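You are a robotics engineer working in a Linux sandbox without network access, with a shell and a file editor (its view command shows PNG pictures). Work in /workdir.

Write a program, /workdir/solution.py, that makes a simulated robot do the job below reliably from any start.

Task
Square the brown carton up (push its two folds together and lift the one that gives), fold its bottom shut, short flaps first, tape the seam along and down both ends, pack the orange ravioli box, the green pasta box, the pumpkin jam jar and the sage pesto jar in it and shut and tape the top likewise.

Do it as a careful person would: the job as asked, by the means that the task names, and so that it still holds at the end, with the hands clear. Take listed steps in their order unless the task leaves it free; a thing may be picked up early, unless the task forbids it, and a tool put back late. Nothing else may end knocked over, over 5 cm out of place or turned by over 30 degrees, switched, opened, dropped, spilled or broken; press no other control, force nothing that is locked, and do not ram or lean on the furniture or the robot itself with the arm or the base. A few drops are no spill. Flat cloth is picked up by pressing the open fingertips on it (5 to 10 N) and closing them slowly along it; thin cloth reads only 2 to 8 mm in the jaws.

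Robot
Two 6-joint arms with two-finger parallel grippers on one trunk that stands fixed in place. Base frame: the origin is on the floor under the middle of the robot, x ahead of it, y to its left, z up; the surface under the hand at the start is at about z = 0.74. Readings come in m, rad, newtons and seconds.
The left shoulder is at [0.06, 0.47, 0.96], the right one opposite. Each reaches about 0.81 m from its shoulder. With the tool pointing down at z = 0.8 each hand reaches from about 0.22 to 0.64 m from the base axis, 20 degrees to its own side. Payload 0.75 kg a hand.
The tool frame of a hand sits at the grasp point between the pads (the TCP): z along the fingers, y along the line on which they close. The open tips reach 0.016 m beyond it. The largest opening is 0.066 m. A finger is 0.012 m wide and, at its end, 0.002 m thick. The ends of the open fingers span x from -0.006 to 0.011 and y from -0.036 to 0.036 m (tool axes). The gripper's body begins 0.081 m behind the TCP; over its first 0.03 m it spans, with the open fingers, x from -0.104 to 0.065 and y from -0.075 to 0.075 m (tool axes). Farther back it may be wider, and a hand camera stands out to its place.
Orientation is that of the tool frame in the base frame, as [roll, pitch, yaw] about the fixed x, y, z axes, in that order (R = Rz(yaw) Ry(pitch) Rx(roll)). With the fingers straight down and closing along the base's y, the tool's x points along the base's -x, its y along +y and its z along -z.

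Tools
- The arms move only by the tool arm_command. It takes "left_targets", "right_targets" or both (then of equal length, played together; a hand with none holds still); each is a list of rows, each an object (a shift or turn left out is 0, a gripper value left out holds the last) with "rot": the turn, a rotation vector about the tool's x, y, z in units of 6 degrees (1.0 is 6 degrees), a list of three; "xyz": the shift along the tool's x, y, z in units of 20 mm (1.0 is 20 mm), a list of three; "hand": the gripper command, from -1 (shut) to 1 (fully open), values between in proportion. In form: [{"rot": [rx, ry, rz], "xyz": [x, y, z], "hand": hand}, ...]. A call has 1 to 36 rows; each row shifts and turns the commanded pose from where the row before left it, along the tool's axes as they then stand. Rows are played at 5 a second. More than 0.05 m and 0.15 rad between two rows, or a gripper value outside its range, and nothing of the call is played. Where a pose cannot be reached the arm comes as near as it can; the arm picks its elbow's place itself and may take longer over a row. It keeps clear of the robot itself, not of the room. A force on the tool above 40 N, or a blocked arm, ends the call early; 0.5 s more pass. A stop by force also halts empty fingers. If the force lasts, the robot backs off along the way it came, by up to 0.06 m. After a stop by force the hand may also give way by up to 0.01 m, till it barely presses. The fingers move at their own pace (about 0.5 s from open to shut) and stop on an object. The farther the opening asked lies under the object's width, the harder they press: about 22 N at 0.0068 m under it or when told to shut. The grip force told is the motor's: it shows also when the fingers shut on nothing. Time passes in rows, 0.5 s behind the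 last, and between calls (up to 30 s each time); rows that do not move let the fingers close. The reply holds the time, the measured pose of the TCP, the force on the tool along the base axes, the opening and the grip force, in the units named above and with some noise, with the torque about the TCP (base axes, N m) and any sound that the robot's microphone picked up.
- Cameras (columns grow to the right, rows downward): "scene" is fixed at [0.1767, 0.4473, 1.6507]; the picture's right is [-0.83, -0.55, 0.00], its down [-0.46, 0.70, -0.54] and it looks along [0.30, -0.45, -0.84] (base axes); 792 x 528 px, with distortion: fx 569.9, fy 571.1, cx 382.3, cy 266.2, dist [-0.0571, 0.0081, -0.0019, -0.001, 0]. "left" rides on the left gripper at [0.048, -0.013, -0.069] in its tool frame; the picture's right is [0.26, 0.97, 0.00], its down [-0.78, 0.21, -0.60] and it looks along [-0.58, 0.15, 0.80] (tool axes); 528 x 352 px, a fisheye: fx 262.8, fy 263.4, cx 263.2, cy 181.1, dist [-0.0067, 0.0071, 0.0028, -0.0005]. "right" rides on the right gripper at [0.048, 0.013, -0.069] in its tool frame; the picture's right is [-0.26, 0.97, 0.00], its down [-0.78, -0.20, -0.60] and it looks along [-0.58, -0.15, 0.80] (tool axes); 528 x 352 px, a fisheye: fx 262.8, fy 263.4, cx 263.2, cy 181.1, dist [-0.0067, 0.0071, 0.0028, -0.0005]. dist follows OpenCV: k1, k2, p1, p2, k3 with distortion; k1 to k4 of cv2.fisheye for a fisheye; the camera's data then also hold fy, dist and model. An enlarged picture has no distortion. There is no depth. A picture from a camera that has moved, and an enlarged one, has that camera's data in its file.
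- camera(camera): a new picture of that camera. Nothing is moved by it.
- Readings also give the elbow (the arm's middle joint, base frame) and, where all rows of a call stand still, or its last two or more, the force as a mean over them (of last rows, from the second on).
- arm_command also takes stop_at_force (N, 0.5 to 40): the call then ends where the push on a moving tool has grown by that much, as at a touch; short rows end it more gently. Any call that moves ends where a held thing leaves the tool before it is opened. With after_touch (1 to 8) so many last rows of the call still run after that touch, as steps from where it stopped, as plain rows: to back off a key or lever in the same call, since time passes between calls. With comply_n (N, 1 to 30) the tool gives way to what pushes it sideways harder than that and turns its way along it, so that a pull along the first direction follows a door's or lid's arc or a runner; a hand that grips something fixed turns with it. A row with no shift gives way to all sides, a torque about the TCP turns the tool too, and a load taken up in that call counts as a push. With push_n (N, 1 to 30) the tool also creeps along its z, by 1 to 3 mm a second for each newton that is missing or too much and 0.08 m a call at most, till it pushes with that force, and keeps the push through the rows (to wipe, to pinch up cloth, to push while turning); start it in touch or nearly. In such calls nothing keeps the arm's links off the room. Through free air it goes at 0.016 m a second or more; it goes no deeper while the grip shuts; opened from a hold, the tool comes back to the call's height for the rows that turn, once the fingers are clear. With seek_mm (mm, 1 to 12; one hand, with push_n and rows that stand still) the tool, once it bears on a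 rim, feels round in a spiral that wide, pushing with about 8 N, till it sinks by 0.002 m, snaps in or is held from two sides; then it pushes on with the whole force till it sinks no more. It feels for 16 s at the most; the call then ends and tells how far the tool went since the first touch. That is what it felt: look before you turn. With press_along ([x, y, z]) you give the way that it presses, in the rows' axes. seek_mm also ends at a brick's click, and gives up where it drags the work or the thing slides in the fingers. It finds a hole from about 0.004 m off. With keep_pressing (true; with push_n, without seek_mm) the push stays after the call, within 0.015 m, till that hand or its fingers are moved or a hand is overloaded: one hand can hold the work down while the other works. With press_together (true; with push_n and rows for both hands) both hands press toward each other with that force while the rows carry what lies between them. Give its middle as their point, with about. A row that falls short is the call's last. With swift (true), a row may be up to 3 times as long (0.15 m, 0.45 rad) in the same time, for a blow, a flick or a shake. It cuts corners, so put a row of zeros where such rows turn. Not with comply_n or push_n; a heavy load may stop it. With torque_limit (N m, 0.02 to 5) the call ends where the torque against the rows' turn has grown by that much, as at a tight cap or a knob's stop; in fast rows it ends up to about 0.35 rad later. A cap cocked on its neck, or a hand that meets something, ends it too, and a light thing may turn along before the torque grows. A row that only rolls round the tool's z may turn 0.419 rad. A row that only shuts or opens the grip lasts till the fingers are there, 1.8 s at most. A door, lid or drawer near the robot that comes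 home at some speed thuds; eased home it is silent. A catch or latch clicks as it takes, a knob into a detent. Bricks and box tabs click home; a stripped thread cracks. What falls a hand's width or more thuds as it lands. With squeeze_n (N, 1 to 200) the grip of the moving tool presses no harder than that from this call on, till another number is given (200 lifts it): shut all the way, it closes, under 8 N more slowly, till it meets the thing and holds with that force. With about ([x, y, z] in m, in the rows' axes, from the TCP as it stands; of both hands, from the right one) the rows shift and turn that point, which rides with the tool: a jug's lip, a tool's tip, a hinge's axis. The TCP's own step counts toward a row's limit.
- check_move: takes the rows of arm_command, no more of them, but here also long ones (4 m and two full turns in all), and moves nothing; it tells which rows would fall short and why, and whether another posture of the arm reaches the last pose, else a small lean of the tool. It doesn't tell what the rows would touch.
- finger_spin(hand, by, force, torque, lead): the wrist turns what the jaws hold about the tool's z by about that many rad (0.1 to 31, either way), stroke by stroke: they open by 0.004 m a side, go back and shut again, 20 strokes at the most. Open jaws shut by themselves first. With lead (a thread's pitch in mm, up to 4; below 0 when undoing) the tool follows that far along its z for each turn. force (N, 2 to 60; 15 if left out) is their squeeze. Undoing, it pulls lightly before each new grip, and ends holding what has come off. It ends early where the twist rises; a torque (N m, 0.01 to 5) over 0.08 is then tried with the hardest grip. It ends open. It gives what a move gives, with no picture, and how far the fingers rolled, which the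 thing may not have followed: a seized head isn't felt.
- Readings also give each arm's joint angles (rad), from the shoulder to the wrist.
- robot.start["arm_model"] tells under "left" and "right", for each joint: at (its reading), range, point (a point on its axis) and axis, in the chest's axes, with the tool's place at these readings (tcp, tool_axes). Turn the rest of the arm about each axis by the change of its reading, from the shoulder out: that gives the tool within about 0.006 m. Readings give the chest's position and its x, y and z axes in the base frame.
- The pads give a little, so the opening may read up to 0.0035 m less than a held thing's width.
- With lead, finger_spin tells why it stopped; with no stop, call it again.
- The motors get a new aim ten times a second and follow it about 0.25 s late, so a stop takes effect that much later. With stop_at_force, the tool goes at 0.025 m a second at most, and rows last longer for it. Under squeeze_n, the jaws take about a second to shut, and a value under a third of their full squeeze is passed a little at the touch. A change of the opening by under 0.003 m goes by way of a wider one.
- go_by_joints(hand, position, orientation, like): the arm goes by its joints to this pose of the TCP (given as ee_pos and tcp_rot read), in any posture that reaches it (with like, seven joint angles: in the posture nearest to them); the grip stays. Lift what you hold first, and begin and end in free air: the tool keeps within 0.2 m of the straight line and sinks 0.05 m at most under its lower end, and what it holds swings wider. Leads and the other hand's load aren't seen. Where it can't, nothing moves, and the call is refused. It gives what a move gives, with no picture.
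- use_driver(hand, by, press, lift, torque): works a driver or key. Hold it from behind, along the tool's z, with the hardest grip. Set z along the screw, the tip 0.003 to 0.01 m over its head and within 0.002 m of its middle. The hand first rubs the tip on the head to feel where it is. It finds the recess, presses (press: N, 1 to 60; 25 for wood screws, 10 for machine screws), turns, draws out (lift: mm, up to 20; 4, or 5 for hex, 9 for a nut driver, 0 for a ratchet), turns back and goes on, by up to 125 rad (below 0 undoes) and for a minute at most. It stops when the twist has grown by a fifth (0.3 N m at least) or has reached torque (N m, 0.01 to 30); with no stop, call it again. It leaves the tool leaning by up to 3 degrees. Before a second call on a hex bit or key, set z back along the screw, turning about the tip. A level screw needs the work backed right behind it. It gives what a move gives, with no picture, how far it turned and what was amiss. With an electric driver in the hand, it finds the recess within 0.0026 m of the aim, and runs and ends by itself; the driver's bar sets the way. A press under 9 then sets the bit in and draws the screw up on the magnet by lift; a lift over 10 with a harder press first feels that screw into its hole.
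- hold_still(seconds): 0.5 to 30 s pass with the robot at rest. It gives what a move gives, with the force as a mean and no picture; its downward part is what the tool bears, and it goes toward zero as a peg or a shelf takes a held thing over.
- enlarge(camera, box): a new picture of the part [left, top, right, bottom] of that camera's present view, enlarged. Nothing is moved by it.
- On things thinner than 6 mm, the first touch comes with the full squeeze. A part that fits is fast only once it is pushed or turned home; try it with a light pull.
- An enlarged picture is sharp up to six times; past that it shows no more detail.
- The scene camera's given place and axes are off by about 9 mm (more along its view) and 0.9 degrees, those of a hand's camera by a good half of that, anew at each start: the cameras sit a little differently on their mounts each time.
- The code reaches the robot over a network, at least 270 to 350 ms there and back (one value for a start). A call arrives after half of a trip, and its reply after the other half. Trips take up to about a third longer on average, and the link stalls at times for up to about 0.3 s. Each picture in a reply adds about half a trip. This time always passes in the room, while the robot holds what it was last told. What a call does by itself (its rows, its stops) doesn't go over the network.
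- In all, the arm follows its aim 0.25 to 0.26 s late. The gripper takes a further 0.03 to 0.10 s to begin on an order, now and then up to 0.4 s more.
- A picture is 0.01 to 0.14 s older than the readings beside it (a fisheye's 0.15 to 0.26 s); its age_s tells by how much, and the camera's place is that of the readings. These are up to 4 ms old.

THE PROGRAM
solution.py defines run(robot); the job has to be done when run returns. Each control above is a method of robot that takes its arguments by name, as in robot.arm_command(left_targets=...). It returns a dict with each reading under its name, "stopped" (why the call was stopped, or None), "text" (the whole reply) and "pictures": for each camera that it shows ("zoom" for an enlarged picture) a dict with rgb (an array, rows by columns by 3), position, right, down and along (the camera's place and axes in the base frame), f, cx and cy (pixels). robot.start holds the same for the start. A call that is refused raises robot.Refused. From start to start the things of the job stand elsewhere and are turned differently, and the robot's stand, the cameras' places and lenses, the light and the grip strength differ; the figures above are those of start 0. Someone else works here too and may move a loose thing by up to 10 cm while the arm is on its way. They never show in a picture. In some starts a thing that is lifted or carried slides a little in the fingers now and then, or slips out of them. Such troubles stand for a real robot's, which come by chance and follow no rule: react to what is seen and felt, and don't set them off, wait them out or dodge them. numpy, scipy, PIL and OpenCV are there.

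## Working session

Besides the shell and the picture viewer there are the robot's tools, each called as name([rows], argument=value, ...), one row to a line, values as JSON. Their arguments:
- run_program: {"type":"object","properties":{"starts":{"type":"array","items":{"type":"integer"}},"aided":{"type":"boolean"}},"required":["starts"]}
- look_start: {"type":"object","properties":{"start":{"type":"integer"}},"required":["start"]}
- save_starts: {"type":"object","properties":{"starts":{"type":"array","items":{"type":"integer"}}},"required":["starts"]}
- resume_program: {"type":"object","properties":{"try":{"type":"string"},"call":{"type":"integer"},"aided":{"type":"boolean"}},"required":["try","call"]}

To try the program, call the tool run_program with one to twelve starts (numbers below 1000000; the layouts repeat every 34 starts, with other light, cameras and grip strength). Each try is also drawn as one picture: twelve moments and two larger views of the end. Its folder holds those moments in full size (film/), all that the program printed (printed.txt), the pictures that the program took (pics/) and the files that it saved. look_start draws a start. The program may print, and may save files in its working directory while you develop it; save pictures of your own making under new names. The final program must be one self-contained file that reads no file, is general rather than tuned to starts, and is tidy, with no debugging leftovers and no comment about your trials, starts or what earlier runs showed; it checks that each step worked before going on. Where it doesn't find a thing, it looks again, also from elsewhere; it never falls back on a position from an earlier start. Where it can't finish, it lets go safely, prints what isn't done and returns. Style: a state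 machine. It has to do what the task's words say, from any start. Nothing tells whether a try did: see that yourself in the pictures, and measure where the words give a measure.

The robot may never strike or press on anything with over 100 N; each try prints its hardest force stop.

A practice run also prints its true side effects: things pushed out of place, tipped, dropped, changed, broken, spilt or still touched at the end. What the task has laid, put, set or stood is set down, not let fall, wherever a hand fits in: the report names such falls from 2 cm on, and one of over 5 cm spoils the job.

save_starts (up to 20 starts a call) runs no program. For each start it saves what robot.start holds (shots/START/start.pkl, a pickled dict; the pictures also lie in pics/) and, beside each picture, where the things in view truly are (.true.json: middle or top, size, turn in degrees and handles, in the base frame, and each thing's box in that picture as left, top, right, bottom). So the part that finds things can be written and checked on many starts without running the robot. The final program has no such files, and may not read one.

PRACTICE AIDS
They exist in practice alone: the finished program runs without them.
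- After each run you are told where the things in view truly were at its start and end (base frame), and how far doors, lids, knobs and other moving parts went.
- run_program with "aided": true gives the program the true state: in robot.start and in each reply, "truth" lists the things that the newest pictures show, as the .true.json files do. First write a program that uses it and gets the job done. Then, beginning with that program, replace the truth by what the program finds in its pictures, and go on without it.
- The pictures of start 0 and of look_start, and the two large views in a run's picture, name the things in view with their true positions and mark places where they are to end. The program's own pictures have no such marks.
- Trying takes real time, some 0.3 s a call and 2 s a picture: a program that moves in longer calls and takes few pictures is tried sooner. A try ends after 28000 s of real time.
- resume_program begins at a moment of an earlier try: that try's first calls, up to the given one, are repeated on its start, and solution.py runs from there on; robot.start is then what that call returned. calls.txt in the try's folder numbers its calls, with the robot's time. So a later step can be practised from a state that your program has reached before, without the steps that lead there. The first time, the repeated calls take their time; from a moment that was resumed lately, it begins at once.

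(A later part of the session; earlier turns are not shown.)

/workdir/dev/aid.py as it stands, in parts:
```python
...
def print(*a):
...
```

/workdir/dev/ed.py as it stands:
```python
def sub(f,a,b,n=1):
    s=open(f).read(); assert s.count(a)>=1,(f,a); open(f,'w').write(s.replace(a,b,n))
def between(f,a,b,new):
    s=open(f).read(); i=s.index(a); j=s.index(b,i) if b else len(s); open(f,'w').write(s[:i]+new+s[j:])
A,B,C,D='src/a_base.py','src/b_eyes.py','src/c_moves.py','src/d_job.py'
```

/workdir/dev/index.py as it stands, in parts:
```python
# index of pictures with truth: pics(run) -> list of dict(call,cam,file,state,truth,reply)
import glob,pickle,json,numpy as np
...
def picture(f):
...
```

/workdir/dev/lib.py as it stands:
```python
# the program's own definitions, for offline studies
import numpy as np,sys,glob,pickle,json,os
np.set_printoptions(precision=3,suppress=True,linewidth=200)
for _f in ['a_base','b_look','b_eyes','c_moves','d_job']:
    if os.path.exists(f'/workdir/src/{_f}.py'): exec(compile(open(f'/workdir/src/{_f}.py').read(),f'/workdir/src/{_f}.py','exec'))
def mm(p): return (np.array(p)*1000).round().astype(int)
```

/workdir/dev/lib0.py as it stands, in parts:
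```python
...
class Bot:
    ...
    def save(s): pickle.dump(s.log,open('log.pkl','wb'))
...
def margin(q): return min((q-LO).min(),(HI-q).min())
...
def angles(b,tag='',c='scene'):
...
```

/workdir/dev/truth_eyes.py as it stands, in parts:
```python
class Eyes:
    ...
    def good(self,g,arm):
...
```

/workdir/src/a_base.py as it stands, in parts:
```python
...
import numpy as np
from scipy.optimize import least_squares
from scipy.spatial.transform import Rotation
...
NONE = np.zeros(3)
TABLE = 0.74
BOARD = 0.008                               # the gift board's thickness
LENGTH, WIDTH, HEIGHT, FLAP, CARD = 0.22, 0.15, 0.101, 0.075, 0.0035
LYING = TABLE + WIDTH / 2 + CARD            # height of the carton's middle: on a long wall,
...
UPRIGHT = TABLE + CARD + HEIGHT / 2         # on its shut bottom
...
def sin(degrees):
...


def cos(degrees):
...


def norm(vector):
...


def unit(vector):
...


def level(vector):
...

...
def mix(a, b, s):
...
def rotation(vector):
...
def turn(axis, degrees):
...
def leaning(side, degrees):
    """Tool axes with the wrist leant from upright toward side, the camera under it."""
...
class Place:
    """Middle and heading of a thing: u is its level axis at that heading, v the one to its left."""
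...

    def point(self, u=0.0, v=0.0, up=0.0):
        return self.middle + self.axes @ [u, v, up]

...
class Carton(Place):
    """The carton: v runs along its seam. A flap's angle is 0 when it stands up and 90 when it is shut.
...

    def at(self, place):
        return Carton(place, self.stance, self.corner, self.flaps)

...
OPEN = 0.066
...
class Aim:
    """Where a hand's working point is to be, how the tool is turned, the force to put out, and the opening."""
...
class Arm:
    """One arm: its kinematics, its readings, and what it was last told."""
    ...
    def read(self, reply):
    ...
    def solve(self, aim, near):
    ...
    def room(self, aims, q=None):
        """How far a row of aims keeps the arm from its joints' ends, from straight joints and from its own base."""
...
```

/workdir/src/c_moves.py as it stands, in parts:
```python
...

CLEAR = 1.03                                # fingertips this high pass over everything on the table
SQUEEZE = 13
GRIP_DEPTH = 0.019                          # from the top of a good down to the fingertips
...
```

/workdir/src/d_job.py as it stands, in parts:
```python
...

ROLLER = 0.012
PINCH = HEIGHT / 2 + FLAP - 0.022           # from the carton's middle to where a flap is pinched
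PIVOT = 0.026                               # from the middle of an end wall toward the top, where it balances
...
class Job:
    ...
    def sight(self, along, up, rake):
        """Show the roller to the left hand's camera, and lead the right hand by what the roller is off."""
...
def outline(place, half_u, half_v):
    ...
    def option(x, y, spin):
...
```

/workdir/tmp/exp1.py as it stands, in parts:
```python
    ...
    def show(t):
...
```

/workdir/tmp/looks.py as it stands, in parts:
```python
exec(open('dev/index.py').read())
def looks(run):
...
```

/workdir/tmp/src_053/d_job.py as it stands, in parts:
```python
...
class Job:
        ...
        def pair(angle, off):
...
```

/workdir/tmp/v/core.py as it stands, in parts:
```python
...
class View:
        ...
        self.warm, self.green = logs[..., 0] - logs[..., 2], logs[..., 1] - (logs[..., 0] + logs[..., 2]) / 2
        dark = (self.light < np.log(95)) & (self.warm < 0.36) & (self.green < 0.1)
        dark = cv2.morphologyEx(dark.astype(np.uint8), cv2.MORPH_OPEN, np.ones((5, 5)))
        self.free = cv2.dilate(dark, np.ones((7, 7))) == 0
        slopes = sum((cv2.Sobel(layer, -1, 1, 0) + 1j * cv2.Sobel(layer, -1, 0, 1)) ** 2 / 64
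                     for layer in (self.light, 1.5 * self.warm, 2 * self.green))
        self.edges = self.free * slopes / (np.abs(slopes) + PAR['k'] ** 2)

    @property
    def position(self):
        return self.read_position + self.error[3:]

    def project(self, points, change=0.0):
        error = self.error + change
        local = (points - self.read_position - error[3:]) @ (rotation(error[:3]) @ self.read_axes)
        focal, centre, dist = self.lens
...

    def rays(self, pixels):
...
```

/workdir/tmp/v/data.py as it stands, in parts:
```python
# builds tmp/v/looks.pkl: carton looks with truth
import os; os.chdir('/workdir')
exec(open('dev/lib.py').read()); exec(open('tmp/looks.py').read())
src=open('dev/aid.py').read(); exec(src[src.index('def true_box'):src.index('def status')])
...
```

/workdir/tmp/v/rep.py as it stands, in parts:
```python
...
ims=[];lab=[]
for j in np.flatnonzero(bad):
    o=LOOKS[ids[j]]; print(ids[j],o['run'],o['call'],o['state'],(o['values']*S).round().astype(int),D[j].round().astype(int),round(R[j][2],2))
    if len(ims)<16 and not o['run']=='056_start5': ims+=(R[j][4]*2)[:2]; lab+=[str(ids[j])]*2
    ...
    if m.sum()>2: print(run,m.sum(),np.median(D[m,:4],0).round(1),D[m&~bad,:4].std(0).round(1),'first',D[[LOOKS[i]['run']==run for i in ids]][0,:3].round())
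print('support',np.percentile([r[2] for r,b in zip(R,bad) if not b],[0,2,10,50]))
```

View /workdir/tmp/a.png

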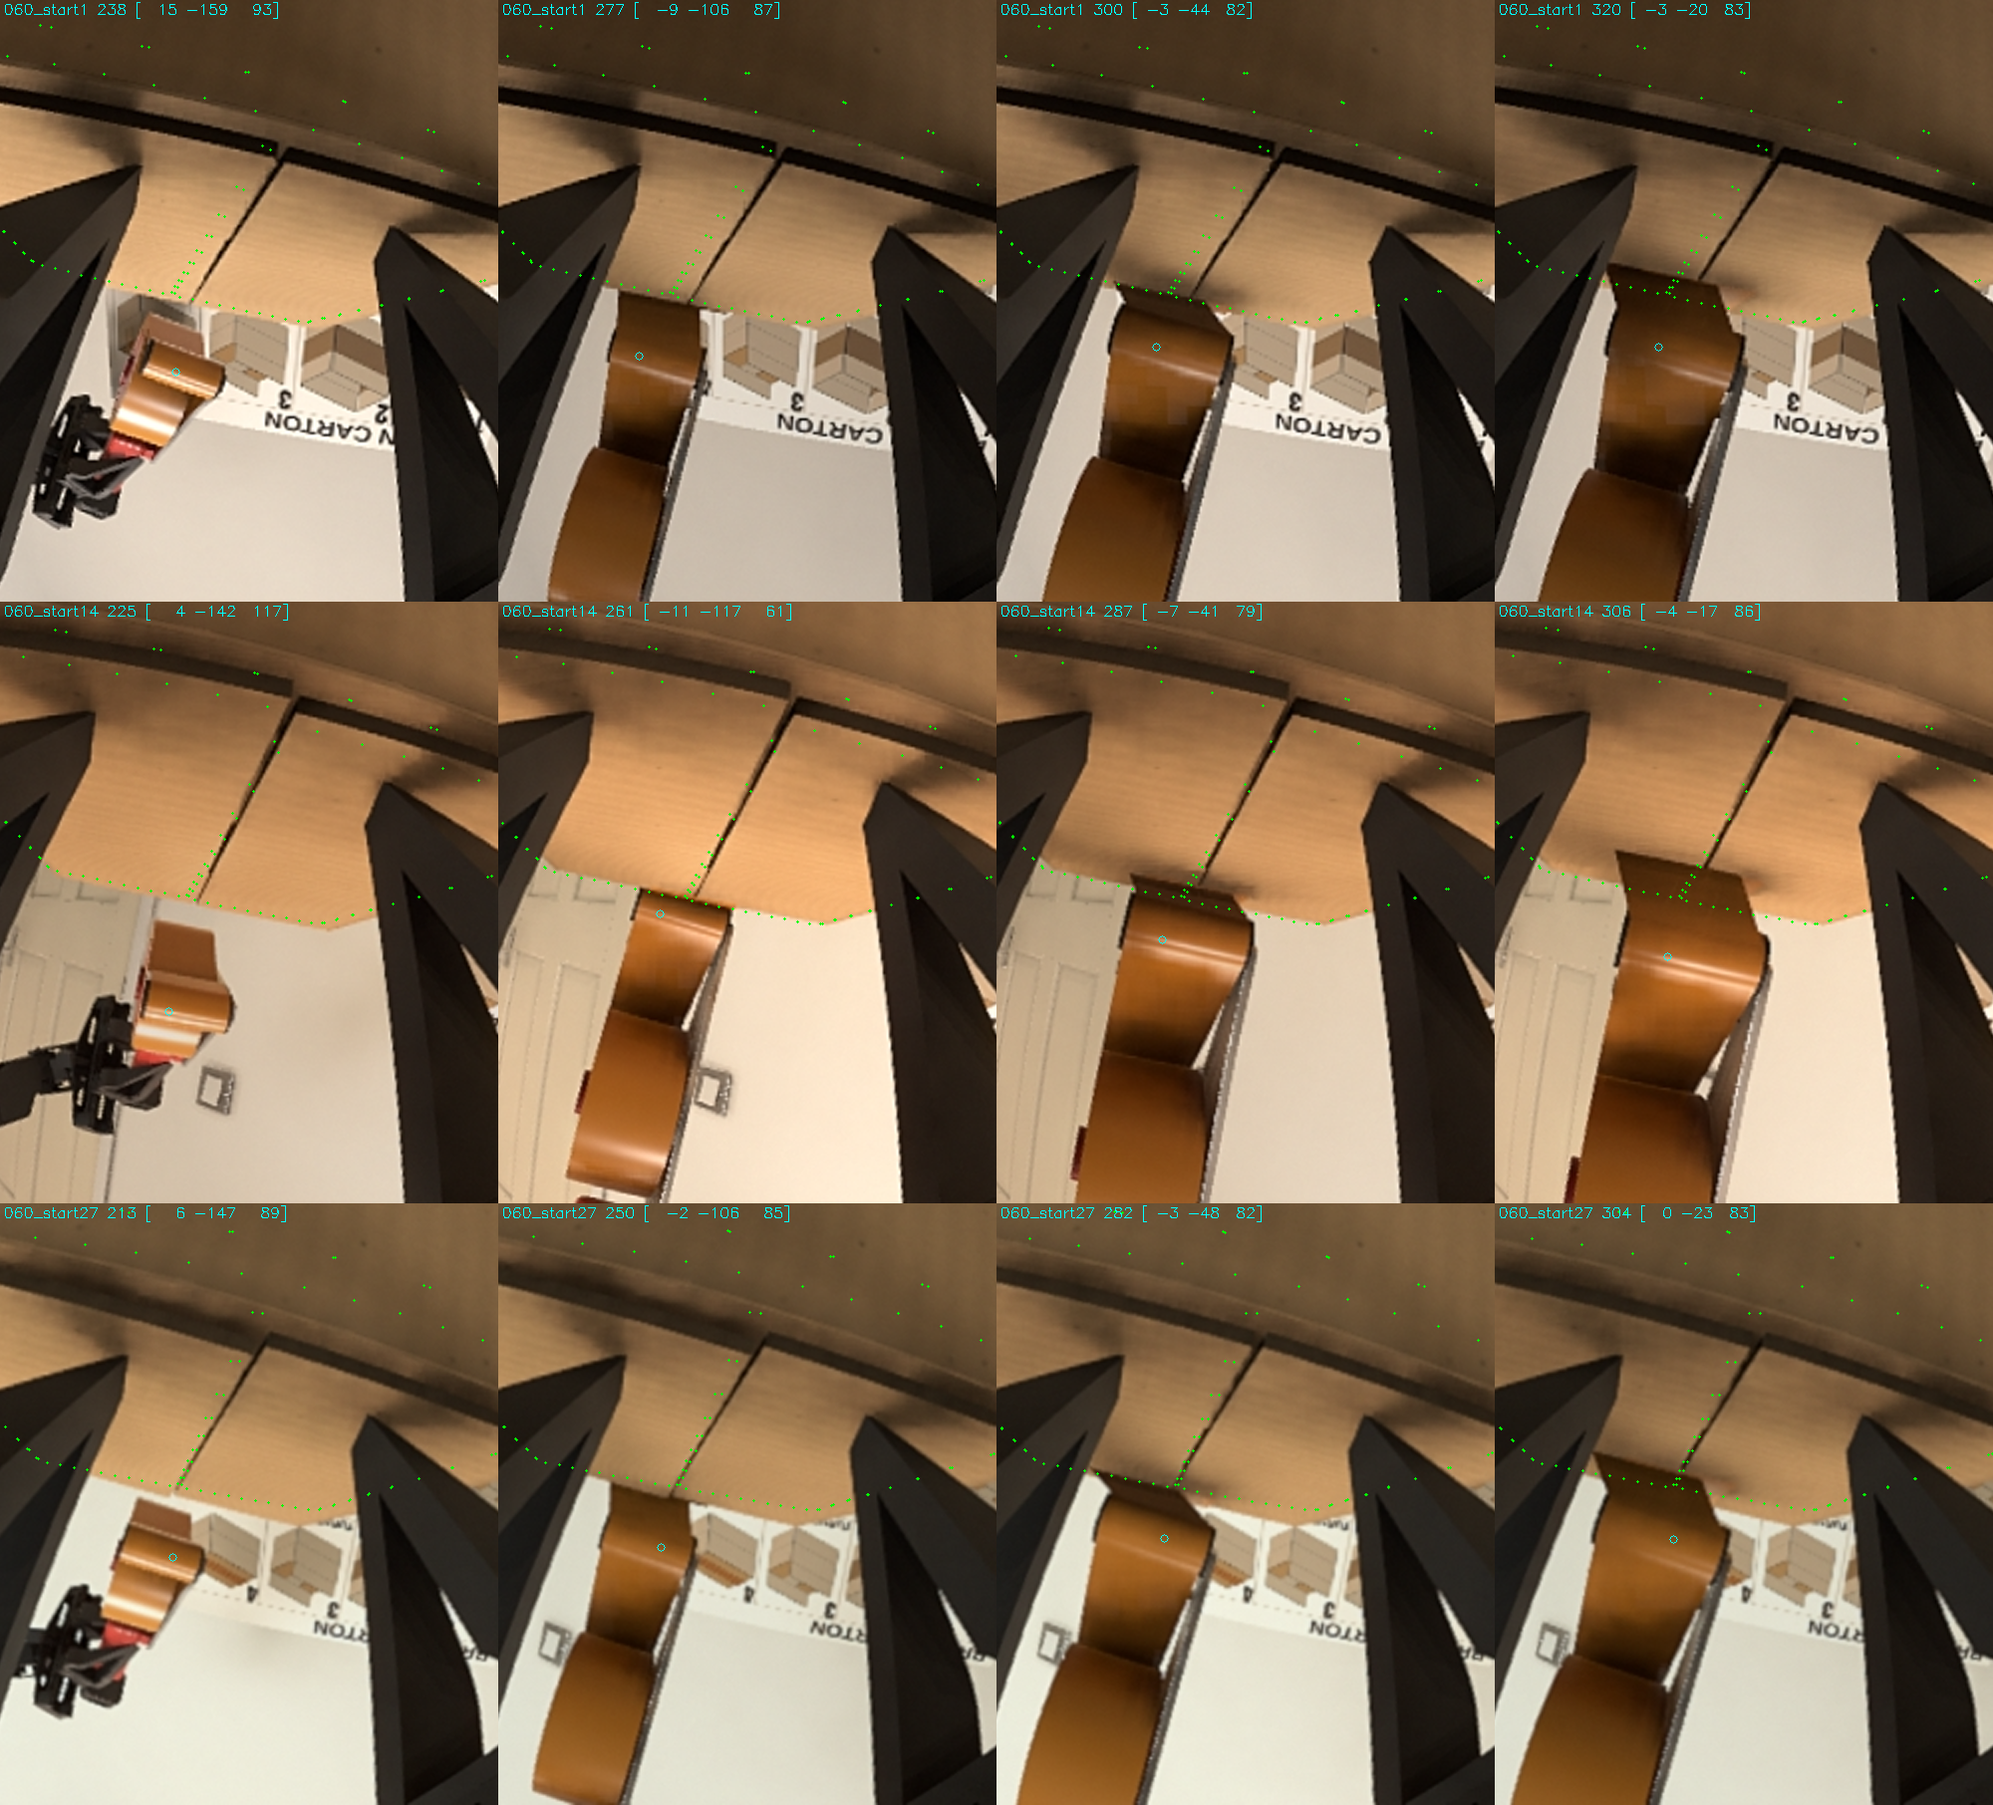

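```bash
cd /workdir && cat > src/b_look.py <<'E'


# -------------------------------------------------------------------------------------- shapes

STATIONS = (np.arange(10) + 0.5) / 10       # where a line is sampled
GUN_ROLLER, GUN_ROLL = np.array([0.1415, -0.0505, 0]), np.array([0.036, 0.009, 0])      # in the gun's axes
ROLLER, ROLL, TAPE = 0.012, 0.054, 0.048    # the radii of these two, and the tape's width


class Shape:
    """Four-cornered faces, which hide what is behind them, and the lines along which edges show."""

    def __init__(self, faces, lines=None):
        self.faces = np.array(faces, float)
        self.lines = sides(self.faces) if lines is None else np.array(lines, float)
        self.middle = self.faces.mean(axis=(0, 1))

    def __add__(self, other):
        return Shape(np.vstack([self.faces, other.faces]), np.vstack([self.lines, other.lines]))

    def placed(self, axes, origin):
        return Shape(self.faces @ axes.T + origin, self.lines @ axes.T + origin)


def sides(polygons):
    return np.stack([polygons, np.roll(polygons, -1, axis=1)], axis=2).reshape(-1, 2, 3)


def points_on(lines, stations=STATIONS):
    return mix(lines[:, :1], lines[:, 1:], stations[:, None]).reshape(-1, 3)


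def face(middle, one, other):
    return [middle - one - other, middle + one - other, middle + one + other, middle - one + other]


def block(middle, size):
    x, y, z = np.diag(size) / 2
    return Shape([face(middle + out, one, other) for out, one, other in ((z, x, y), (x, y, z), (-x, y, z), (y, x, z), (-y, x, z))])


def drum(middle, radius, height, eye=None):
    """An upright cylinder. Its lines are its upper rim or, for an eye, all of its outline."""
    spokes = np.array([[cos(angle), sin(angle), 0] for angle in range(0, 360, 20)]) * radius
    rise, faces = Z * height / 2, []
    for spoke, after in zip(spokes, np.roll(spokes, -1, axis=0)):
        faces.append(face(middle + (spoke + after) / 2, (after - spoke) / 2, rise))
    faces += [face(middle + rise, (spoke + after) / 2, (after - spoke) / 2) for spoke, after in zip(spokes[:9], spokes[1:])]
    lines = sides(np.array([middle + rise + spokes] + [middle - rise + spokes] * (eye is not None)))
    if eye is not None:
        grazing = np.degrees(np.arccos(radius / norm(level(eye - middle))))
        feet = [middle + turn(Z, angle) @ unit(level(eye - middle)) * radius for angle in (grazing, -grazing)]
        lines = np.vstack([lines, [[foot - rise, foot + rise] for foot in feet]])
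    return Shape(faces, lines)


def on_table(shape):
    """A rigid shape as a function of its x, y and yaw."""
    return lambda values: shape.placed(turn(Z, values[2]), [*values[:2], TABLE])


def good_shape(good):
    middle = Z * (good.middle[2] - TABLE)
    return on_table(drum(middle + 0.019 * Z, 0.025, 0.01) if good.round else block(middle, good.size))


def carton_shape(stance):
    """The carton's walls and flaps as a function of its x, y, yaw, corner and four flap angles."""
    def shape(values):
        x, y, yaw, corner, *flaps = values
        across, along, faces = np.array([sin(corner), -cos(corner), 0]) * WIDTH / 2, Y * LENGTH / 2, []
        for middle, half, angle, lower in zip((-across, across, along, -along), (along, along, across, across), flaps,
                                              (0, 0, CARD, CARD)):
            inward = unit(np.array([half[1], -half[0], 0]) * (half[0] * middle[1] - half[1] * middle[0]))
            middle, rise = middle - inward * CARD / 2, Z * (HEIGHT / 2 - lower)
            faces.append(face(middle, half + 0.0012 * unit(half), rise))
            for end, bent in ((1, angle), (-1, 90 * (stance == UPRIGHT))):
                flap = (FLAP + 0.001) / 2 * (end * Z * cos(bent) + inward * sin(bent))
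                faces.append(face(middle + end * rise + flap, half - 0.0023 * unit(half), flap))
        if stance == LYING:
            return Shape(faces).placed(turn(Z, yaw) @ turn(Y, -90), [x, y, TABLE + CARD + WIDTH / 2 * sin(corner)])
        return Shape(faces).placed(turn(Z, yaw), [x, y, stance])
    return shape


def tape_shape(eye):
    """The tape on the gun, from its roll to its roller, about the roller in the gun's axes."""
    roll, way = GUN_ROLL - GUN_ROLLER, unit(GUN_ROLLER - GUN_ROLL)
    out = turn(Z, np.degrees(np.arccos((ROLL - ROLLER) / norm(roll)))) @ way
    first, last = roll + ROLL * out, ROLLER * out
    web = Shape([face((first + last) / 2, (last - first) / 2, Z * TAPE / 2)])
    return drum(NONE, ROLLER, TAPE, eye) + drum(roll, ROLL, TAPE, eye) + Shape(web.faces, web.lines[::2])


BOARD_SHAPE = on_table(Shape([face(BOARD * Z, 0.1 * X, 0.15 * Y)]))
GUN_SHAPE = on_table(block(np.array([-0.089, -0.0167, 0.029]), [0.128, 0.02, 0.04]) + drum(GUN_ROLL + 0.052 * Z, 0.038, 0.002))
E
cat > src/b_eyes.py <<'E'


# ---------------------------------------------------------------------------------------- eyes

CLEAR = 1.03                                # fingertips this high pass over everything on the table
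CAMERA_DOUBT = np.array([0.04, 0.028, 0.042, 0.0055, 0.0055, 0.006])    # of a camera's turn and shift, in the tool's axes
POSTURE_DOUBT = np.array([0.006, 0.006, 0.006, 0.0015, 0.0015, 0.002])  # what of these changes from look to look
ELSEWHERE = [NONE, NONE, 0.1 * Y, -0.1 * Y, 0.1 * X, -0.06 * X]         # where to look for a thing, from where it is expected


def lens(arm):
    """The place of a hand's camera, in the tool's axes."""
    return np.array([0.048, -0.013 * arm.side, -0.069])


def viewing(arm, target, distance):
    """The hand's camera on a target, which then shows in the part of the picture that the fingers leave free."""
    side = unit(level(arm.shoulder - target))

    def aim(lean):
        axes = leaning(side, lean)
        camera = target - distance * axes @ [-0.33, 0.08 * arm.side, 0.94]
        return Aim(camera + axes @ (arm.work - lens(arm)), axes, opening=OPEN)
    return aim(max(range(-10, 41, 2), key=lambda lean: min(arm.room([aim(lean)]), 0.3) - 0.001 * abs(lean - 15)))


def over(layer, threshold, width=0.05):
    """1 where a layer is well over a threshold, -1 where it is well under it."""
    return np.clip((layer - threshold) / width, -1, 1)


def solved(misses, first):
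    """The values, near the first ones, at which some misses in pixels vanish."""
    return least_squares(lambda values: np.append(misses(values), values - first), first, x_scale=0.01).x


class View:
    """A hand camera's picture. The camera's pose is read from the motors; its error is a turn and a shift."""

    def __init__(self, arm, picture):
        self.arm = arm
        self.focal, self.centre = np.array([picture["f"], picture["fy"]]), np.array([picture["cx"], picture["cy"]])
        self.bending = [*picture["dist"][::-1], 1]
        self.position = np.array(picture["position"])
        self.axes = np.column_stack([picture[name] for name in ("right", "down", "along")])
        self.error = np.zeros(6)
        logs = np.log(cv2.GaussianBlur(picture["rgb"].astype(np.float32), (0, 0), 0.9) + 6)
        self.light = logs.mean(axis=2)
        self.warm, self.green = logs[..., 0] - logs[..., 2], logs[..., 1] - (logs[..., 0] + logs[..., 2]) / 2
        dark = (self.light < np.percentile(self.light, 85) - 0.75) & (self.warm < 0.4) & (self.green < 0.12)
        self.robot = cv2.morphologyEx(dark.astype(np.uint8), cv2.MORPH_OPEN, np.ones((3, 3)))
        self.free = cv2.dilate(cv2.erode(self.robot, np.ones((3, 3))), np.ones((9, 9))) == 0
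        slopes = sum((cv2.Sobel(layer, -1, 1, 0) + 1j * cv2.Sobel(layer, -1, 0, 1)) ** 2 / 64
                     for layer in (self.light, 1.5 * self.warm, 2 * self.green))
        self.edges = self.free * slopes / (np.abs(slopes) + 0.03 ** 2)      # their direction, doubled, as complex numbers
        self.tint = np.zeros_like(self.light)                               # 1 on the colour that is looked for, -1 off it

    def project(self, points, change=0.0):
        error = self.error + change
        local = (points - self.position - error[3:]) @ (rotation(error[:3]) @ self.axes)
        radius = norm(local[..., :2]) + 1e-9
        angle = np.arctan2(radius, local[..., 2])
        return self.centre + self.focal * local[..., :2] * (angle * np.polyval(self.bending, angle ** 2) / radius)[..., None]

    @staticmethod
    def sample(layer, pixels):
        x, y = np.moveaxis(np.rint(pixels).astype(int), -1, 0)
        inside = (x >= 0) & (x < layer.shape[1]) & (y >= 0) & (y < layer.shape[0])
        return layer[y * inside, x * inside] * inside

    def cover(self, shape, shrink=1, margin=0):
        """The pixels that a shape covers."""
        mask = np.zeros(np.array(self.free.shape) // shrink, np.uint8)
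        for rim in self.project(points_on(sides(shape.faces), np.arange(4) / 4)).reshape(-1, 16, 2):
            cv2.fillPoly(mask, [np.rint(((rim + 0.5) / shrink - 0.5) * 8).astype(np.int32)], 1, shift=3)
        return cv2.dilate(mask, np.ones((2 * margin + 1,) * 2)) > 0

    def trace(self, shape):
        """Which points on a shape's lines are in sight; their pixels, their normals and the length each stands for."""
        points, faces, camera = points_on(shape.lines), shape.faces, self.position + self.error[3:]
        spans = faces[:, [1, 3]] - faces[:, :1]
        frames = np.linalg.inv(np.concatenate([spans, np.cross(spans[:, :1], spans[:, 1:])], axis=1))
        eye, rays = (camera - faces[:, :1]) @ frames, (points - camera) @ frames
        share = -eye[..., 2] / (rays[..., 2] + 1e-12)
        across = np.maximum(*[np.abs(eye[..., k] + share * rays[..., k] - 0.5) for k in (0, 1)])
        seen = ~((share > 0) & (share < 0.996) & (across < 0.52)).any(axis=0)
        pixels = self.project(points[seen])
        steps = (self.project(points_on(shape.lines, STATIONS + 0.1 / len(STATIONS))[seen]) - pixels) * 10
        lengths = norm(steps) + 1e-9
        spots, along = pixels @ [1, 1j], steps @ [1, 1j] / lengths
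        apart, crossing = (spots[:, None] - spots) * along.conj(), (along[:, None] * along.conj()).imag
        doubles = (np.abs(apart.imag) < 2.5) & (np.abs(apart.real) <= lengths / 2) & (np.abs(crossing) < 0.3)
        return seen, pixels, steps[:, ::-1] * [1, -1] / lengths[:, None], lengths / doubles.sum(axis=1)

    def profile(self, pixels, normals, offsets):
        """How well the picture's edges lie across the normals at offsets from the pixels, from -1 to 1."""
        found = self.sample(self.edges, pixels[:, None] + offsets[:, None] * normals[:, None])
        return (found * (normals @ [1, -1j])[:, None] ** 2).real

    def support(self, shape):
        """The length of a shape's lines that lies on edges, and the length that is free to be seen."""
        _, pixels, normals, lengths = self.trace(shape)
        return lengths @ self.profile(pixels, normals, np.arange(-1, 2)).max(axis=1), lengths @ self.sample(self.free, pixels)

    def coarse(self, reach):
        """Edges and tint at a third of the size, with a margin."""
        layers = cv2.GaussianBlur(np.dstack([self.edges.real, self.edges.imag, 0.4 * self.tint]).astype(np.float32), (0, 0), 2)
        small = cv2.resize(layers, np.array(self.tint.shape[::-1]) // 3, interpolation=cv2.INTER_AREA)
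        return np.pad(small, ((reach, reach), (reach, reach), (0, 0)))

    def best_shift(self, shape, layers, reach):
        """How well a shape fits at best when it is shifted in the picture, and that shift."""
        _, pixels, normals, lengths = self.trace(shape)
        cover = self.cover(shape, 3)
        marks = np.zeros(cover.shape, complex)
        x, y = np.rint((pixels + 0.5) / 3 - 0.5).astype(int).T
        inside = (x >= 0) & (x < cover.shape[1]) & (y >= 0) & (y < cover.shape[0])
        np.add.at(marks, (y[inside], x[inside]), (lengths * (normals @ [1, 1j]) ** 2)[inside])
        left, top, width, height = cv2.boundingRect(cover.astype(np.uint8))
        if not width:
            return 0.0, np.zeros(2)
        pattern = np.dstack([marks.real, marks.imag, cover])[top:top + height, left:left + width].astype(np.float32)
        window = layers[top:top + height + 2 * reach, left:left + width + 2 * reach]
        _, best, _, where = cv2.minMaxLoc(cv2.matchTemplate(window, pattern, cv2.TM_CCORR))
        return best, 3.0 * (np.array(where) - reach)

    def table_warmth(self, shape):
        """The colour of the table around a shape."""
        grid = self.project(np.array([[x, y, TABLE] for x in np.arange(0.3, 0.66, 0.01) for y in np.arange(-0.6, 0.3, 0.01)]))
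        bare = self.free & ~self.cover(shape, margin=7) & (self.warm > 0.2) & (self.warm < 0.8)
        return np.median(self.sample(self.warm + 0.1 * self.light, grid)[self.sample(bare, grid)])

    def colour(self, name, table):
        """1 where the picture has the colour of a thing, -1 where it has not, 0 where that cannot be told."""
        warm, green, more = self.warm, self.green, self.warm + 0.1 * self.light - table
        vivid = (warm > 0.95) | (green > 0.18)
        if name == "carton":
            tint = over(more, 0.055, 0.04) * (more < 0.75)
        elif name == "board":
            tint = over(-more, 0.44) * ~vivid
        elif name == "gun":
            tint = over(-green, 0.25)
        elif name == "tape":
            tint = over(more, 0.55, 0.15)
        elif "orange" in name:
            tint = np.minimum(over(more, 0.5, 0.1), over(green, 0.05))
        elif "green" in name:
            tint = np.minimum(over(green, 0.2), over(-warm, -0.5))
        else:
            tint = np.minimum(over(green, 0.18), over(warm, 0.55)) * (self.light < np.log(225))
        return tint * self.free

    def finger_shift(self):
        """How far the camera sits from its given place on the hand, as told by the open fingertips."""
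        arm = self.arm
        tips = arm.tcp + np.array([[0.007, side * 0.0335, 0.016] for side in (1, -1)]) @ arm.axes.T
        roots = tips + np.array([[0.012, side * 0.008, -0.03] for side in (1, -1)]) @ arm.axes.T
        dark, found = np.argwhere(self.robot)[:, ::-1], []
        for tip, root in zip(self.project(tips, -self.error), self.project(roots, -self.error)):
            near = np.vstack([dark[norm(dark - tip) < 45], root])
            found.append(near[np.argsort(near @ (tip - root))[-4:]].mean(axis=0))
        return solved(lambda shift: self.project(tips, np.append(NONE, arm.axes @ shift) - self.error) - found, NONE)


class Sight:
    """Views taken together, with the errors that their cameras are expected to have, and the covariance of those."""

    def __init__(self, views, errors, doubt):
        self.views, self.expected, self.doubt = views, errors, doubt
        self.errors = errors

    @property
    def errors(self):
        return np.ravel([view.error for view in self.views])

    @errors.setter
    def errors(self, errors):
        for view, error in zip(self.views, np.reshape(errors, (-1, 6))):
            view.error = error

    def search(self, shape, options, reach):
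        """The best of some values for shape(values), with the first two changed so that it falls on its image."""
        self.errors = self.expected
        layers = [view.coarse(reach) for view in self.views]
        fits = [[view.best_shift(option, coarse, reach) for view, coarse in zip(self.views, layers)] for option in map(shape, options)]
        values, fit = max(zip(options, fits), key=lambda pair: sum(score for score, _ in pair[1]))
        pixels = [view.project(shape(values).middle) + shift for view, (_, shift) in zip(self.views, fit)]

        def misses(two):
            return [view.project(shape([*two, *values[2:]]).middle) - pixel for view, pixel in zip(self.views, pixels)]
        values = np.array([*solved(misses, values[:2]), *values[2:]])
        middle = shape(values).middle
        for view, pixel in zip(self.views, pixels):
            view.error = view.error + np.append(solved(lambda spin: view.project(middle, np.append(spin, NONE)) - pixel, NONE), NONE)
        return values

    def align(self, shape, guess, spread, blurs):
        """Draw the lines of shape(values), and the cameras with them, onto the edges in the pictures."""
        values, count = np.array(guess, float), len(guess)
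        prior = block_diag(np.diag(1 / np.square(spread)), np.linalg.inv(self.doubt))
        for blur in blurs:
            now = shape(values)
            points = points_on(now.lines)
            moved = np.array([points_on(shape(values + step).lines) for step in np.diag(spread) * 1e-3])
            normal, pull = prior.copy(), prior @ np.concatenate([guess - values, self.expected - self.errors])
            for k, view in enumerate(self.views):
                seen, pixels, normals, lengths = view.trace(now)
                offsets = np.arange(-2.5, 2.51, 0.25) * blur
                votes = np.maximum(view.profile(pixels, normals, offsets), 0) ** 3 * np.exp(-0.5 * (offsets / blur) ** 2)
                total = votes.sum(axis=1) + 1e-9
                miss, weight = 1.4 * votes @ offsets / total, total / (total + 1) * lengths / (30 * blur)
                slopes = np.zeros((len(prior), len(pixels), 2))
                slopes[:count] = (view.project(moved[:, seen]) - pixels) / (1e-3 * np.array(spread))[:, None, None]
                slopes[count + 6 * k:][:6] = [(view.project(points[seen], step) - pixels) / 1e-5 for step in 1e-5 * np.eye(6)]
                slopes = (slopes * normals).sum(axis=-1)
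                normal += slopes * weight @ slopes.T
                pull += slopes * weight @ miss
            step = np.linalg.solve(normal, pull)
            values, self.errors = values + step[:count], self.errors + step[count:]
        self.left_doubt = np.linalg.inv(normal)[count:, count:]
        return values

    def merit(self, shape):
        """How well a shape's lines and its cover agree with the pictures."""
        return sum(np.dot(view.support(shape), [1, -0.3]) + 0.06 * np.maximum(view.tint[view.cover(shape)], -0.4).sum()
                   for view in self.views)

    def shows(self, shape, edges=0.45, colour=0.3):
        """Whether enough of a shape's lines lie on edges, and enough of its cover has its colour, in every view."""
        for view in self.views:
            found, length = view.support(shape)
            tint = view.tint[view.cover(shape) & view.free]
            if length < 50 or found < edges * length or tint.sum() < colour * tint.size:
                return False
        return True

    def locate(self, shape, guess, yaws, reach):
        """The x, y and yaw of a rigid shape, tried at yaws from a guess and within a reach in the pictures; or None."""
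        values = self.search(shape, [np.add(guess, [0, 0, yaw]) for yaw in yaws], reach)
        values = self.search(shape, [values + [0, 0, yaw] for yaw in ((-6, 0, 6) if len(yaws) > 1 else (0,))], 8)
        values = self.align(shape, values, [0.02, 0.02, 10], [4, 3, 3, 2, 2, 1.5, 1.5, 1, 1])
        return values if self.shows(shape(values)) else None

    def locate_carton(self, guess, yaws, corners):
        """The carton that fits best, tried at yaws and corners from a guess; or None."""
        shape, standing = carton_shape(guess.stance), guess.stance != LYING
        loose = [flap for flap in (2, 3, 0, 1) if standing and (flap < 2 or guess.flaps[:2].max() < 45)]
        spread = [0.05, 0.05, 15, 10, *[8 if flap in loose else 1 for flap in range(4)]]
        first = self.search(shape, [guess.values + yaw * np.eye(8)[2] for yaw in yaws], 30)
        fits = []
        for corner in corners:
            values = self.search(shape, [np.array([*first[:2], first[2] + yaw, corner, *first[4:]]) for yaw in (-12, -6, 0, 6, 12)], 20)
            values = self.align(shape, values, spread, [4, 4, 3, 3, 2, 2, 1.5])
            fits.append((self.merit(shape(values)), values, self.errors))
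        _, values, self.errors = max(fits, key=lambda fit: fit[0])
        for blurs in ([3, 2, 2, 1.5], [2, 1.5, 1.5, 1.2, 1, 1, 1]):
            for flap in loose:
                options = [np.where(np.arange(8) == 4 + flap, angle, values) for angle in range(-100, 101, 5)]
                values = max(options, key=lambda option: self.merit(shape(option)) - 0.4 * abs(option[4 + flap] - guess.flaps[flap]))
            values = self.align(shape, values, spread, blurs)
        return Carton(Place([*values[:2], 0], values[2]), guess.stance, max(2, values[3]), values[4:]) if self.shows(shape(values)) else None


class Eyes:
    """Finds things with the hand cameras, and learns as it goes by how much these are off their readings."""

    def __init__(self, rig):
        self.rig = rig
        self.errors, self.doubt = np.tile([0, 0, 0, 0.002, 0, 0.003], 2), np.diag(np.tile(CAMERA_DOUBT, 2) ** 2)
        self.tables = {}                                # the table's colour in each camera
        self.shifts = {"left": [], "right": []}         # where each camera was found to sit on its hand

    def view(self, arm):
        return View(arm, self.rig.call("camera", camera=arm.name)["pictures"][arm.name])

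    @staticmethod
    def link(arms):
        """What takes both cameras' errors, in their tools' axes, to those of some arms in the base's axes."""
        return np.vstack([np.kron([[arm.side > 0, arm.side < 0]], block_diag(arm.axes, arm.axes)) for arm in arms])

    def look(self, arms, target, distance):
        """Point the cameras of some arms at a target."""
        rig = self.rig
        rig.rise(CLEAR, arms)
        rig.enter([viewing(arm, target, distance) if arm in arms else None for arm in rig.arms])
        link = self.link(arms)
        return Sight([self.view(arm) for arm in arms], link @ self.errors,
                     link @ self.doubt @ link.T + np.diag(np.tile(POSTURE_DOUBT, len(arms)) ** 2))

    def close_look(self, arm):
        """A look from where a hand is. What it finds is placed as that hand has to be told, but for the height."""
        spin = (self.link([arm]) @ self.errors)[:3]
        shift = arm.axes @ np.median(self.shifts[arm.name], axis=0) + np.cross(spin, arm.axes @ lens(arm))
        return Sight([self.view(arm)], np.append(spin, shift), np.diag(np.square([0.015, 0.015, 0.001, 0.0003, 0.0003, 0.007])))

    def tinted(self, sight, name, *others):
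        """Have a sight look for the colour of a thing, but not where other shapes are."""
        for view in sight.views:
            view.tint = view.colour(name, self.tables[view.arm.name])
            for shape in others:
                view.tint = np.where(view.cover(shape, margin=3), np.minimum(view.tint, 0), view.tint)
        return sight

    def learn(self, sight):
        """Take in what a sight has shown of its cameras' errors."""
        gain = self.doubt @ self.link([view.arm for view in sight.views]).T @ np.linalg.inv(sight.doubt)
        self.errors = self.errors + gain @ (sight.errors - sight.expected)
        self.doubt = self.doubt + gain @ (sight.left_doubt - sight.doubt) @ gain.T + 0.1 * np.diag(np.tile(POSTURE_DOUBT, 2) ** 2)
        for view in sight.views:
            self.shifts[view.arm.name].append(view.finger_shift())
E
python3 - <<'E'
exec(open('/workdir/dev/ed.py').read())
sub(A,"from scipy.optimize import least_squares","from scipy.linalg import block_diag\nfrom scipy.optimize import least_squares")
sub(A,"""    def at(self, place):
        return Carton(""","""    @property
    def values(self):
        return np.array([*self.middle[:2], self.yaw, self.corner, *self.flaps])

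    def at(self, place):
        return Carton(""")
sub(A,"""    def point(self, u=0.0""","""    @property
    def values(self):
        return np.array([*self.middle[:2], self.yaw])

    def point(self, u=0.0""")
sub(C,"CLEAR = 1.03                                # fingertips this high pass over everything on the table\n","")
sub(D,"ROLLER = 0.012\n","")
E
cat > tmp/v/common.py <<'E'
import os; os.chdir('/workdir'); os.environ['OMP_NUM_THREADS']='1'; os.environ['OPENBLAS_NUM_THREADS']='1'
exec(open('dev/lib.py').read()); exec(open('dev/index.py').read())
import time; cv2.setNumThreads(1)
from multiprocessing import Pool
LOOKS=[o for o in pickle.load(open('tmp/v/looks.pkl','rb')) if not(o['call']==7 and o['state']=='survey')]
def draw(view,shape,col=(0,255,0),k=2,im=None):
    if im is None: im=cv2.resize(view.rgb,None,fx=k,fy=k,interpolation=cv2.INTER_CUBIC)
    for p in view.trace(shape)[1]: cv2.circle(im,tuple(np.rint((p+0.5)*k-0.5).astype(int).tolist()),1,col,-1)
    return im
def crop(view,im,shape,size=230,k=2):
    c=view.project(shape.middle); x,y=(np.clip(c-size/2,0,np.array(view.free.shape[::-1])-size)*k).astype(int)
    return im[y:y+size*k,x:x+size*k]
def sheet(ims,cols,labels=None,f='tmp/a.png'):
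    h,w=ims[0].shape[:2]; W=np.zeros((h*((len(ims)+cols-1)//cols),w*cols,3),np.uint8)
    for j,im in enumerate(ims):
        im=np.ascontiguousarray(im)
        if labels: cv2.putText(im,labels[j],(3,14),0,0.5,(0,255,255),1)
        W[j//cols*h:j//cols*h+im.shape[0],j%cols*w:j%cols*w+im.shape[1]]=im
    Image.fromarray(W).save(f)
_vi=View.__init__
def vi(s,arm,pic): _vi(s,arm,pic); s.rgb=pic['rgb']
View.__init__=vi
class Tape:
    """a rig that replays pictures"""
    def __init__(s): s.arms=s.left,s.right=Arm('left'),Arm('right')
    def load(s,files,reply): s.files=files; [a.read(reply) for a in s.arms]
    def call(s,c,camera): return {'pictures':{camera:picture(s.files[camera])}}
    def rise(s,*a): pass
    def enter(s,*a): pass
viewing=lambda *a:None
def ratios(sight,shape):
    out=[]
    for v in sight.views:
        f,l=v.support(shape); t=v.tint[v.cover(shape)&v.free]; out.append((f/max(l,1),t.mean() if t.size else 0,l))
    return np.min(out,0)
E
cat > tmp/v/t3.py <<'E'
exec(open('/workdir/tmp/v/common.py').read())
Sight.shows=lambda s,*a,**k:True
def seq(run):
    rig=Tape(); E=Eyes(rig); out=[]; hist=[]
    for i,o in enumerate(LOOKS):
        if o['run']!=run: continue
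        rng=np.random.default_rng(i); rig.load(o['files'],o['reply']); arms=[a for a in rig.arms if a.name in o['files']]
        T=o['values'].copy(); flat=T[3]<12; ly=o['stance']==LYING; st=o['state']
        if o['stance']==UPRIGHT: T[3]=180-T[3]
        g=T+rng.normal(size=8)*[0.015,0.015,12 if flat else 6,0 if flat else 6,*[0 if ly else 2 if T[4+k]>85 or abs(T[4+k])<5 else 12 for k in range(4)]]
        if st in('hold_flaps','fold_far_flap'): g[5:]=90
        g=Carton(Place([*g[:2],0],g[2]),o['stance'],g[3],g[4:]); t=time.time()
        S=E.look(arms,g.middle,0.4)
        for v in S.views: E.tables[v.arm.name]=v.table_warmth(carton_shape(g.stance)(g.values))
        r=E.tinted(S,'carton').locate_carton(g,range(-30,31,10),[2] if flat else g.corner+np.array([-12,0,12])).values
        F=carton_shape(o['stance'])(r); q=ratios(S,F)
        if q[0]>0.45: E.learn(S)
        out.append((i,(r,r-T,q,time.time()-t,[crop(v,draw(v,F),F) for v in S.views],S.errors)))
        hist.append((o['call'],E.errors,E.doubt,dict(E.tables),{k:list(v) for k,v in E.shifts.items()}))
    pickle.dump(hist,open(f'tmp/v/eyes_{run}.pkl','wb'))
    return out
runs=sorted({o['run'] for o in LOOKS if any(__import__('re').match(p,o['run']) for p in sys.argv[1].split(','))})
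with Pool(2) as p: R=sum(p.map(seq,runs,1),[])
pickle.dump(([r[0] for r in R],[r[1] for r in R]),open('tmp/v/res.pkl','wb'))
E
sed -i 's/round(R\[j\]\[2\],2)/R[j][2].round(2)/; s/\[0,2,10,50\]))/[0,2,10,50],axis=0))/' tmp/v/rep.py
time python3 tmp/v/t3.py 060,055_start11,055_start24,055_start0,054_start19 && python3 tmp/v/rep.py; python3 - <<'E'
import pickle,glob,numpy as np
for f in sorted(glob.glob('/workdir/tmp/v/eyes_*')):
    h=pickle.load(open(f,'rb'))[-1]; print(f[20:-4],*[f"{k} {(np.median(v,0)*1000).round(1)} sd {(np.std(v,0)*1000).round(1)}" for k,v in h[4].items()])
E
```

```text
time 1.1975147650792048
flat      18 bad 3 mean [3.3 0.6 0.5 1.4 0.  0.4 0.4 0. ] sd [5.6 7.4 1.6 0.9 0.1 0.2 0.3 0.1]
lying     13 bad 0 mean [ 0.2 -3.   0.1  0.2  0.1  0.2  0.4  0.1] sd [5.2 7.1 1.6 0.8 0.2 0.7 0.7 0.2]
onflaps   93 bad 24 mean [-1.4 -1.4  0.1  0.2  0.5 -0.1  0.2  0. ] sd [4.4 5.1 1.3 0.5 1.5 1.3 1.2 1.2]
onflaps1  19 bad 3 mean [-1.6 -1.1  0.4  0.1 -1.2 -1.9 -0.6 -0.5] sd [3.5 5.3 1.  0.4 2.  1.  2.  1.8]
upright   50 bad 1 mean [-1.8 -0.5  0.9 -0.1 -0.4  1.   0.3  0. ] sd [3.  4.8 1.1 0.5 3.2 2.7 0.8 1.1]
upright1  2 bad 0 mean [-4.6 -3.   0.6 -0.2 -1.3 -2.1  0.   0. ] sd [0.9 5.3 0.1 0.1 1.1 0.  0.  0. ]
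81 054_start19 51 square_up [ 350 -260    4    2    0    0    0    0] [-3 15 -3  0  0  0  0  0] [   0.66    0.94 1044.25]
115 055_start0 350 return_gun [ 396 -141   53   89   90   90   90   90] [  0   5   0   0 -29 -17   0   0] [  0.55   0.76 911.25]
116 055_start0 354 turn_over [ 396 -141   53   89   90   90   90   90] [  1   5   0   0 -29 -18   1  -2] [  0.54   0.76 936.03]
117 055_start0 370 turn_over [ 388 -212    8   89   90   90   90   90] [ -1   3   0  -1  -2 -21   1   1] [   0.64    0.83 1161.4 ]
142 055_start11 368 return_gun [ 401 -146   53   90   90   90   90   90] [ -5  -3  -1   1 -28 -18  -3   0] [  0.64   0.75 961.94]
143 055_start11 372 turn_over [ 401 -145   53   90   90   90   90   90] [ -5  -3  -1   1 -27 -18   0   3] [  0.65   0.76 967.62]
144 055_start11 388 turn_over [ 390 -214    8   90   90   90   90   90] [ -6  -2   0  -1 -78 -22  -2   2] [   0.62    0.74 1171.21]
159 055_start11 901 return_gun [ 379 -146   51   89   90   90   90   90] [ -4  -3  -1   1 -29 -18  -1   0] [  0.65   0.74 836.11]
187 055_start24 186 hold_flaps [ 410 -128   47   89   90   88   90   90] [ -4  -3   2   0  -5 -44   0   0] [  0.77   0.96 957.43]
188 055_start24 375 return_gun [ 408 -130   47   88   86   86   90   90] [ -3  -2   2   1  -2 -16   1   1] [  0.7    0.77 860.81]
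189 055_start24 379 turn_over [ 408 -130   47   88   86   86   90   90] [ -3  -1   2   1  -2 -17  -2  -1] [  0.69   0.78 911.41]
190 055_start24 395 turn_over [ 386 -211    7   88   86   86   90   90] [ -3  -3   2   0  -3 -20  -3   5] [   0.72    0.77 1132.74]
486 060_start0 424 return_gun [ 392 -184   40   88   90   90   90   90] [  0   4   1   1 -34 -14  -3   0] [  0.56   0.78 926.77]
487 060_start0 440 turn_over [ 394 -212    7   88   90   90   90   90] [ -2   3   1  -1  -5 -21  -2  -1] [   0.63    0.83 1141.7 ]
501 060_start1 408 return_gun [ 357 -176   52   90   90   90   90   90] [  5  -4   0   1 -28 -18   2  -1] [   0.67    0.75 1090.69]
502 060_start1 422 turn_over [ 392 -216    7   90   90   90   90   90] [  4  -6  -1  -1 -78 -21  -1  -4] [   0.61    0.73 1137.43]
515 060_start14 401 return_gun [ 348 -164   41   89   90   90   90   90] [ -2   9   1   0 -32 -18  -5   2] [  0.61   0.78 899.08]
516 060_start14 416 turn_over [ 388 -212    6   89   90   90   90   90] [ -4   7   1   0  -4 -22   0  -2] [   0.68    0.79 1150.68]
519 060_start23 3 survey [ 355 -335   18    2    0    0    0    0] [ 2 16  1  0  0  0  0  0] [  0.71   0.95 759.69]
522 060_start23 79 line_up [ 356 -152   12   85    0   -1    0    0] [ 1  4  1 -1 -3 31  0  0] [   0.62    0.44 1550.11]
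529 060_start23 394 return_gun [ 354 -163   43   88   90   90   90   90] [ -3   6   0   1 -33 -18   1   0] [  0.55   0.72 904.19]
530 060_start23 408 turn_over [ 394 -212    8   88   90   90   90   90] [ -3   3  -1   0  -4 -21  -3  -1] [   0.63    0.66 1193.67]
539 060_start27 193 hold_flaps [ 352 -158   51   90   89   90   90   90] [  3  -9  -1   0   1 -48   0   0] [   0.67    0.95 1062.78]
540 060_start27 400 return_gun [ 351 -156   51   90   90   90   90   90] [  4  -6  -2   0 -29  -1  -1  -1] [  0.65   0.73 948.84]
541 060_start27 416 turn_over [ 403 -212    8   90   90   90   90   90] [  3  -9  -2   0 -34 -19   4   2] [   0.7     0.75 1071.97]
544 060_start3 3 survey [ 380 -127  -16    2    0    0    0    0] [-17  -1  -2   0   0   0   0   0] [  0.65   0.97 952.98]
555 060_start3 251 hold_flaps [ 356 -173   47   88   90   90   90   90] [-11   1  -1   0 -63  -4   0   0] [   0.8     0.9  1065.05]
556 060_start3 448 return_gun [ 348 -172   48   88   90   90   90   90] [ -8   2  -1   1  -7 -19   1  -2] [  0.67   0.73 938.74]
557 060_start3 464 turn_over [ 392 -187   10   88   90   90   90   90] [ -8   2  -1  -1  -6 -21   0   2] [   0.65    0.8  1161.7 ]
570 060_start5 415 return_gun [ 314 -126   43   91   90   90   90   90] [ -2   2   1   1 -31 -18   0  -4] [  0.64   0.74 943.52]
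571 060_start5 431 turn_over [ 392 -213    7   91   90   90   90   90] [ -3   2   2   0  -2 -22   0   1] [   0.66    0.75 1118.3 ]
054_start19 3 [-1.4  0.3 -1.7  0.7] [1.1 1.6 0.4 0.3] first [-5. 13. -3.]
055_start0 24 [ 0.8  4.3  0.9 -0.2] [1.6 2.1 0.3 0.4] first [1. 4. 1.]
055_start11 25 [-3.7 -4.  -0.  -0.1] [1.6 1.3 0.3 0.3] first [-5. -7. -1.]
055_start24 21 [-2.9 -2.6  2.4  0.2] [2.8 1.8 0.3 0.7] first [ 4. -1.  2.]
060_start0 11 [-1.9  3.4  0.9 -0.1] [1.8 1.4 0.3 0.3] first [1. 5. 1.]
060_start1 13 [ 5.1 -6.  -0.6 -0.1] [1.7 1.2 0.4 0.2] first [13. -8. -1.]
060_start14 12 [-1.8  7.8  1.4  0.3] [1.7 0.8 0.3 0.6] first [ 6. 11.  3.]
060_start23 9 [-3.9  3.8 -0.3  0.3] [1.3 0.8 0.2 0.3] first [ 2. 16.  1.]
060_start27 11 [ 3.  -8.9 -1.6  0.1] [1.3 1.3 0.3 0.5] first [  6. -12.  -2.]
060_start3 14 [-8.9  1.2 -1.1  0.4] [1.5 0.9 0.4 0.4] first [-17.  -1.  -2.]
060_start5 11 [-0.3  1.   1.5 -0. ] [0.9 1.8 0.5 0.5] first [14. -4.  3.]
060_start9 10 [-3.8 -7.6 -0.4  0.7] [0.9 0.8 0.2 0.4] first [ -4. -13.  -1.]
support [[   0.624    0.375  706.581]
 [   0.663    0.521  842.996]
 [   0.695    0.705  960.207]
 [   0.74     0.919 1338.236]]
054_start19 left [ 0.  -1.6 10.2] sd [8.3 1.9 9.7] right [12.7 -1.5 -3.9] sd [12.6  2.9 19.3]
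055_start0 left [-0.7 -1.2  3.3] sd [3.6 1.6 2. ] right [ 5.3  3.  -0.1] sd [1.  2.1 4.1]
055_start11 left [12.3  5.4 -1. ] sd [2.  0.7 0.9] right [ 3.  -0.9  1.9] sd [1.9 1.4 2.9]
055_start24 left [ 0.3  2.1 -1.4] sd [4.2 1.7 2.4] right [ 3.2  1.5 -6. ] sd [2.2 1.  1.9]
060_start0 left [-0.  -1.3  3.4] sd [3.5 2.2 3.7] right [ 5.8  3.1 -0.4] sd [2.5 2.5 4.5]
060_start1 left [14.8 -2.7 -6.1] sd [0.8 0.3 0.9] right [ 8.1  4.6 -4.3] sd [2.  2.4 4.9]
060_start14 left [-1.6  5.6  4.7] sd [4.1 1.4 2.8] right [2.9 0.7 0.9] sd [2.1 1.1 2.2]
060_start23 left [-0.8 -0.   1.9] sd [3.  0.7 0.5] right [ 1.3 -1.1  1. ] sd [5.9 3.2 4.9]
060_start27 left [ 15.4  -0.1 -10.9] sd [2.2 0.4 0.5] right [ 8.  -0.2  3.1] sd [2.2 2.4 5.1]
060_start3 left [-2.1 -0.   5.1] sd [1.7 0.3 4.3] right [ 1.   1.4 12.9] sd [2.7 1.1 2.6]
060_start5 left [-2.1  0.2  7. ] sd [ 5.2  2.7 11. ] right [-1.8  3.6  0.8] sd [4.9 3.  4.2]
060_start9 left [10.5  0.9 -5.5] sd [1.  0.2 0.6] right [ 0.6 -1.7  9.9] sd [2.8 2.5 4.5]
real	2m4.663s
user	3m50.041s
sys	0m1.143s
```

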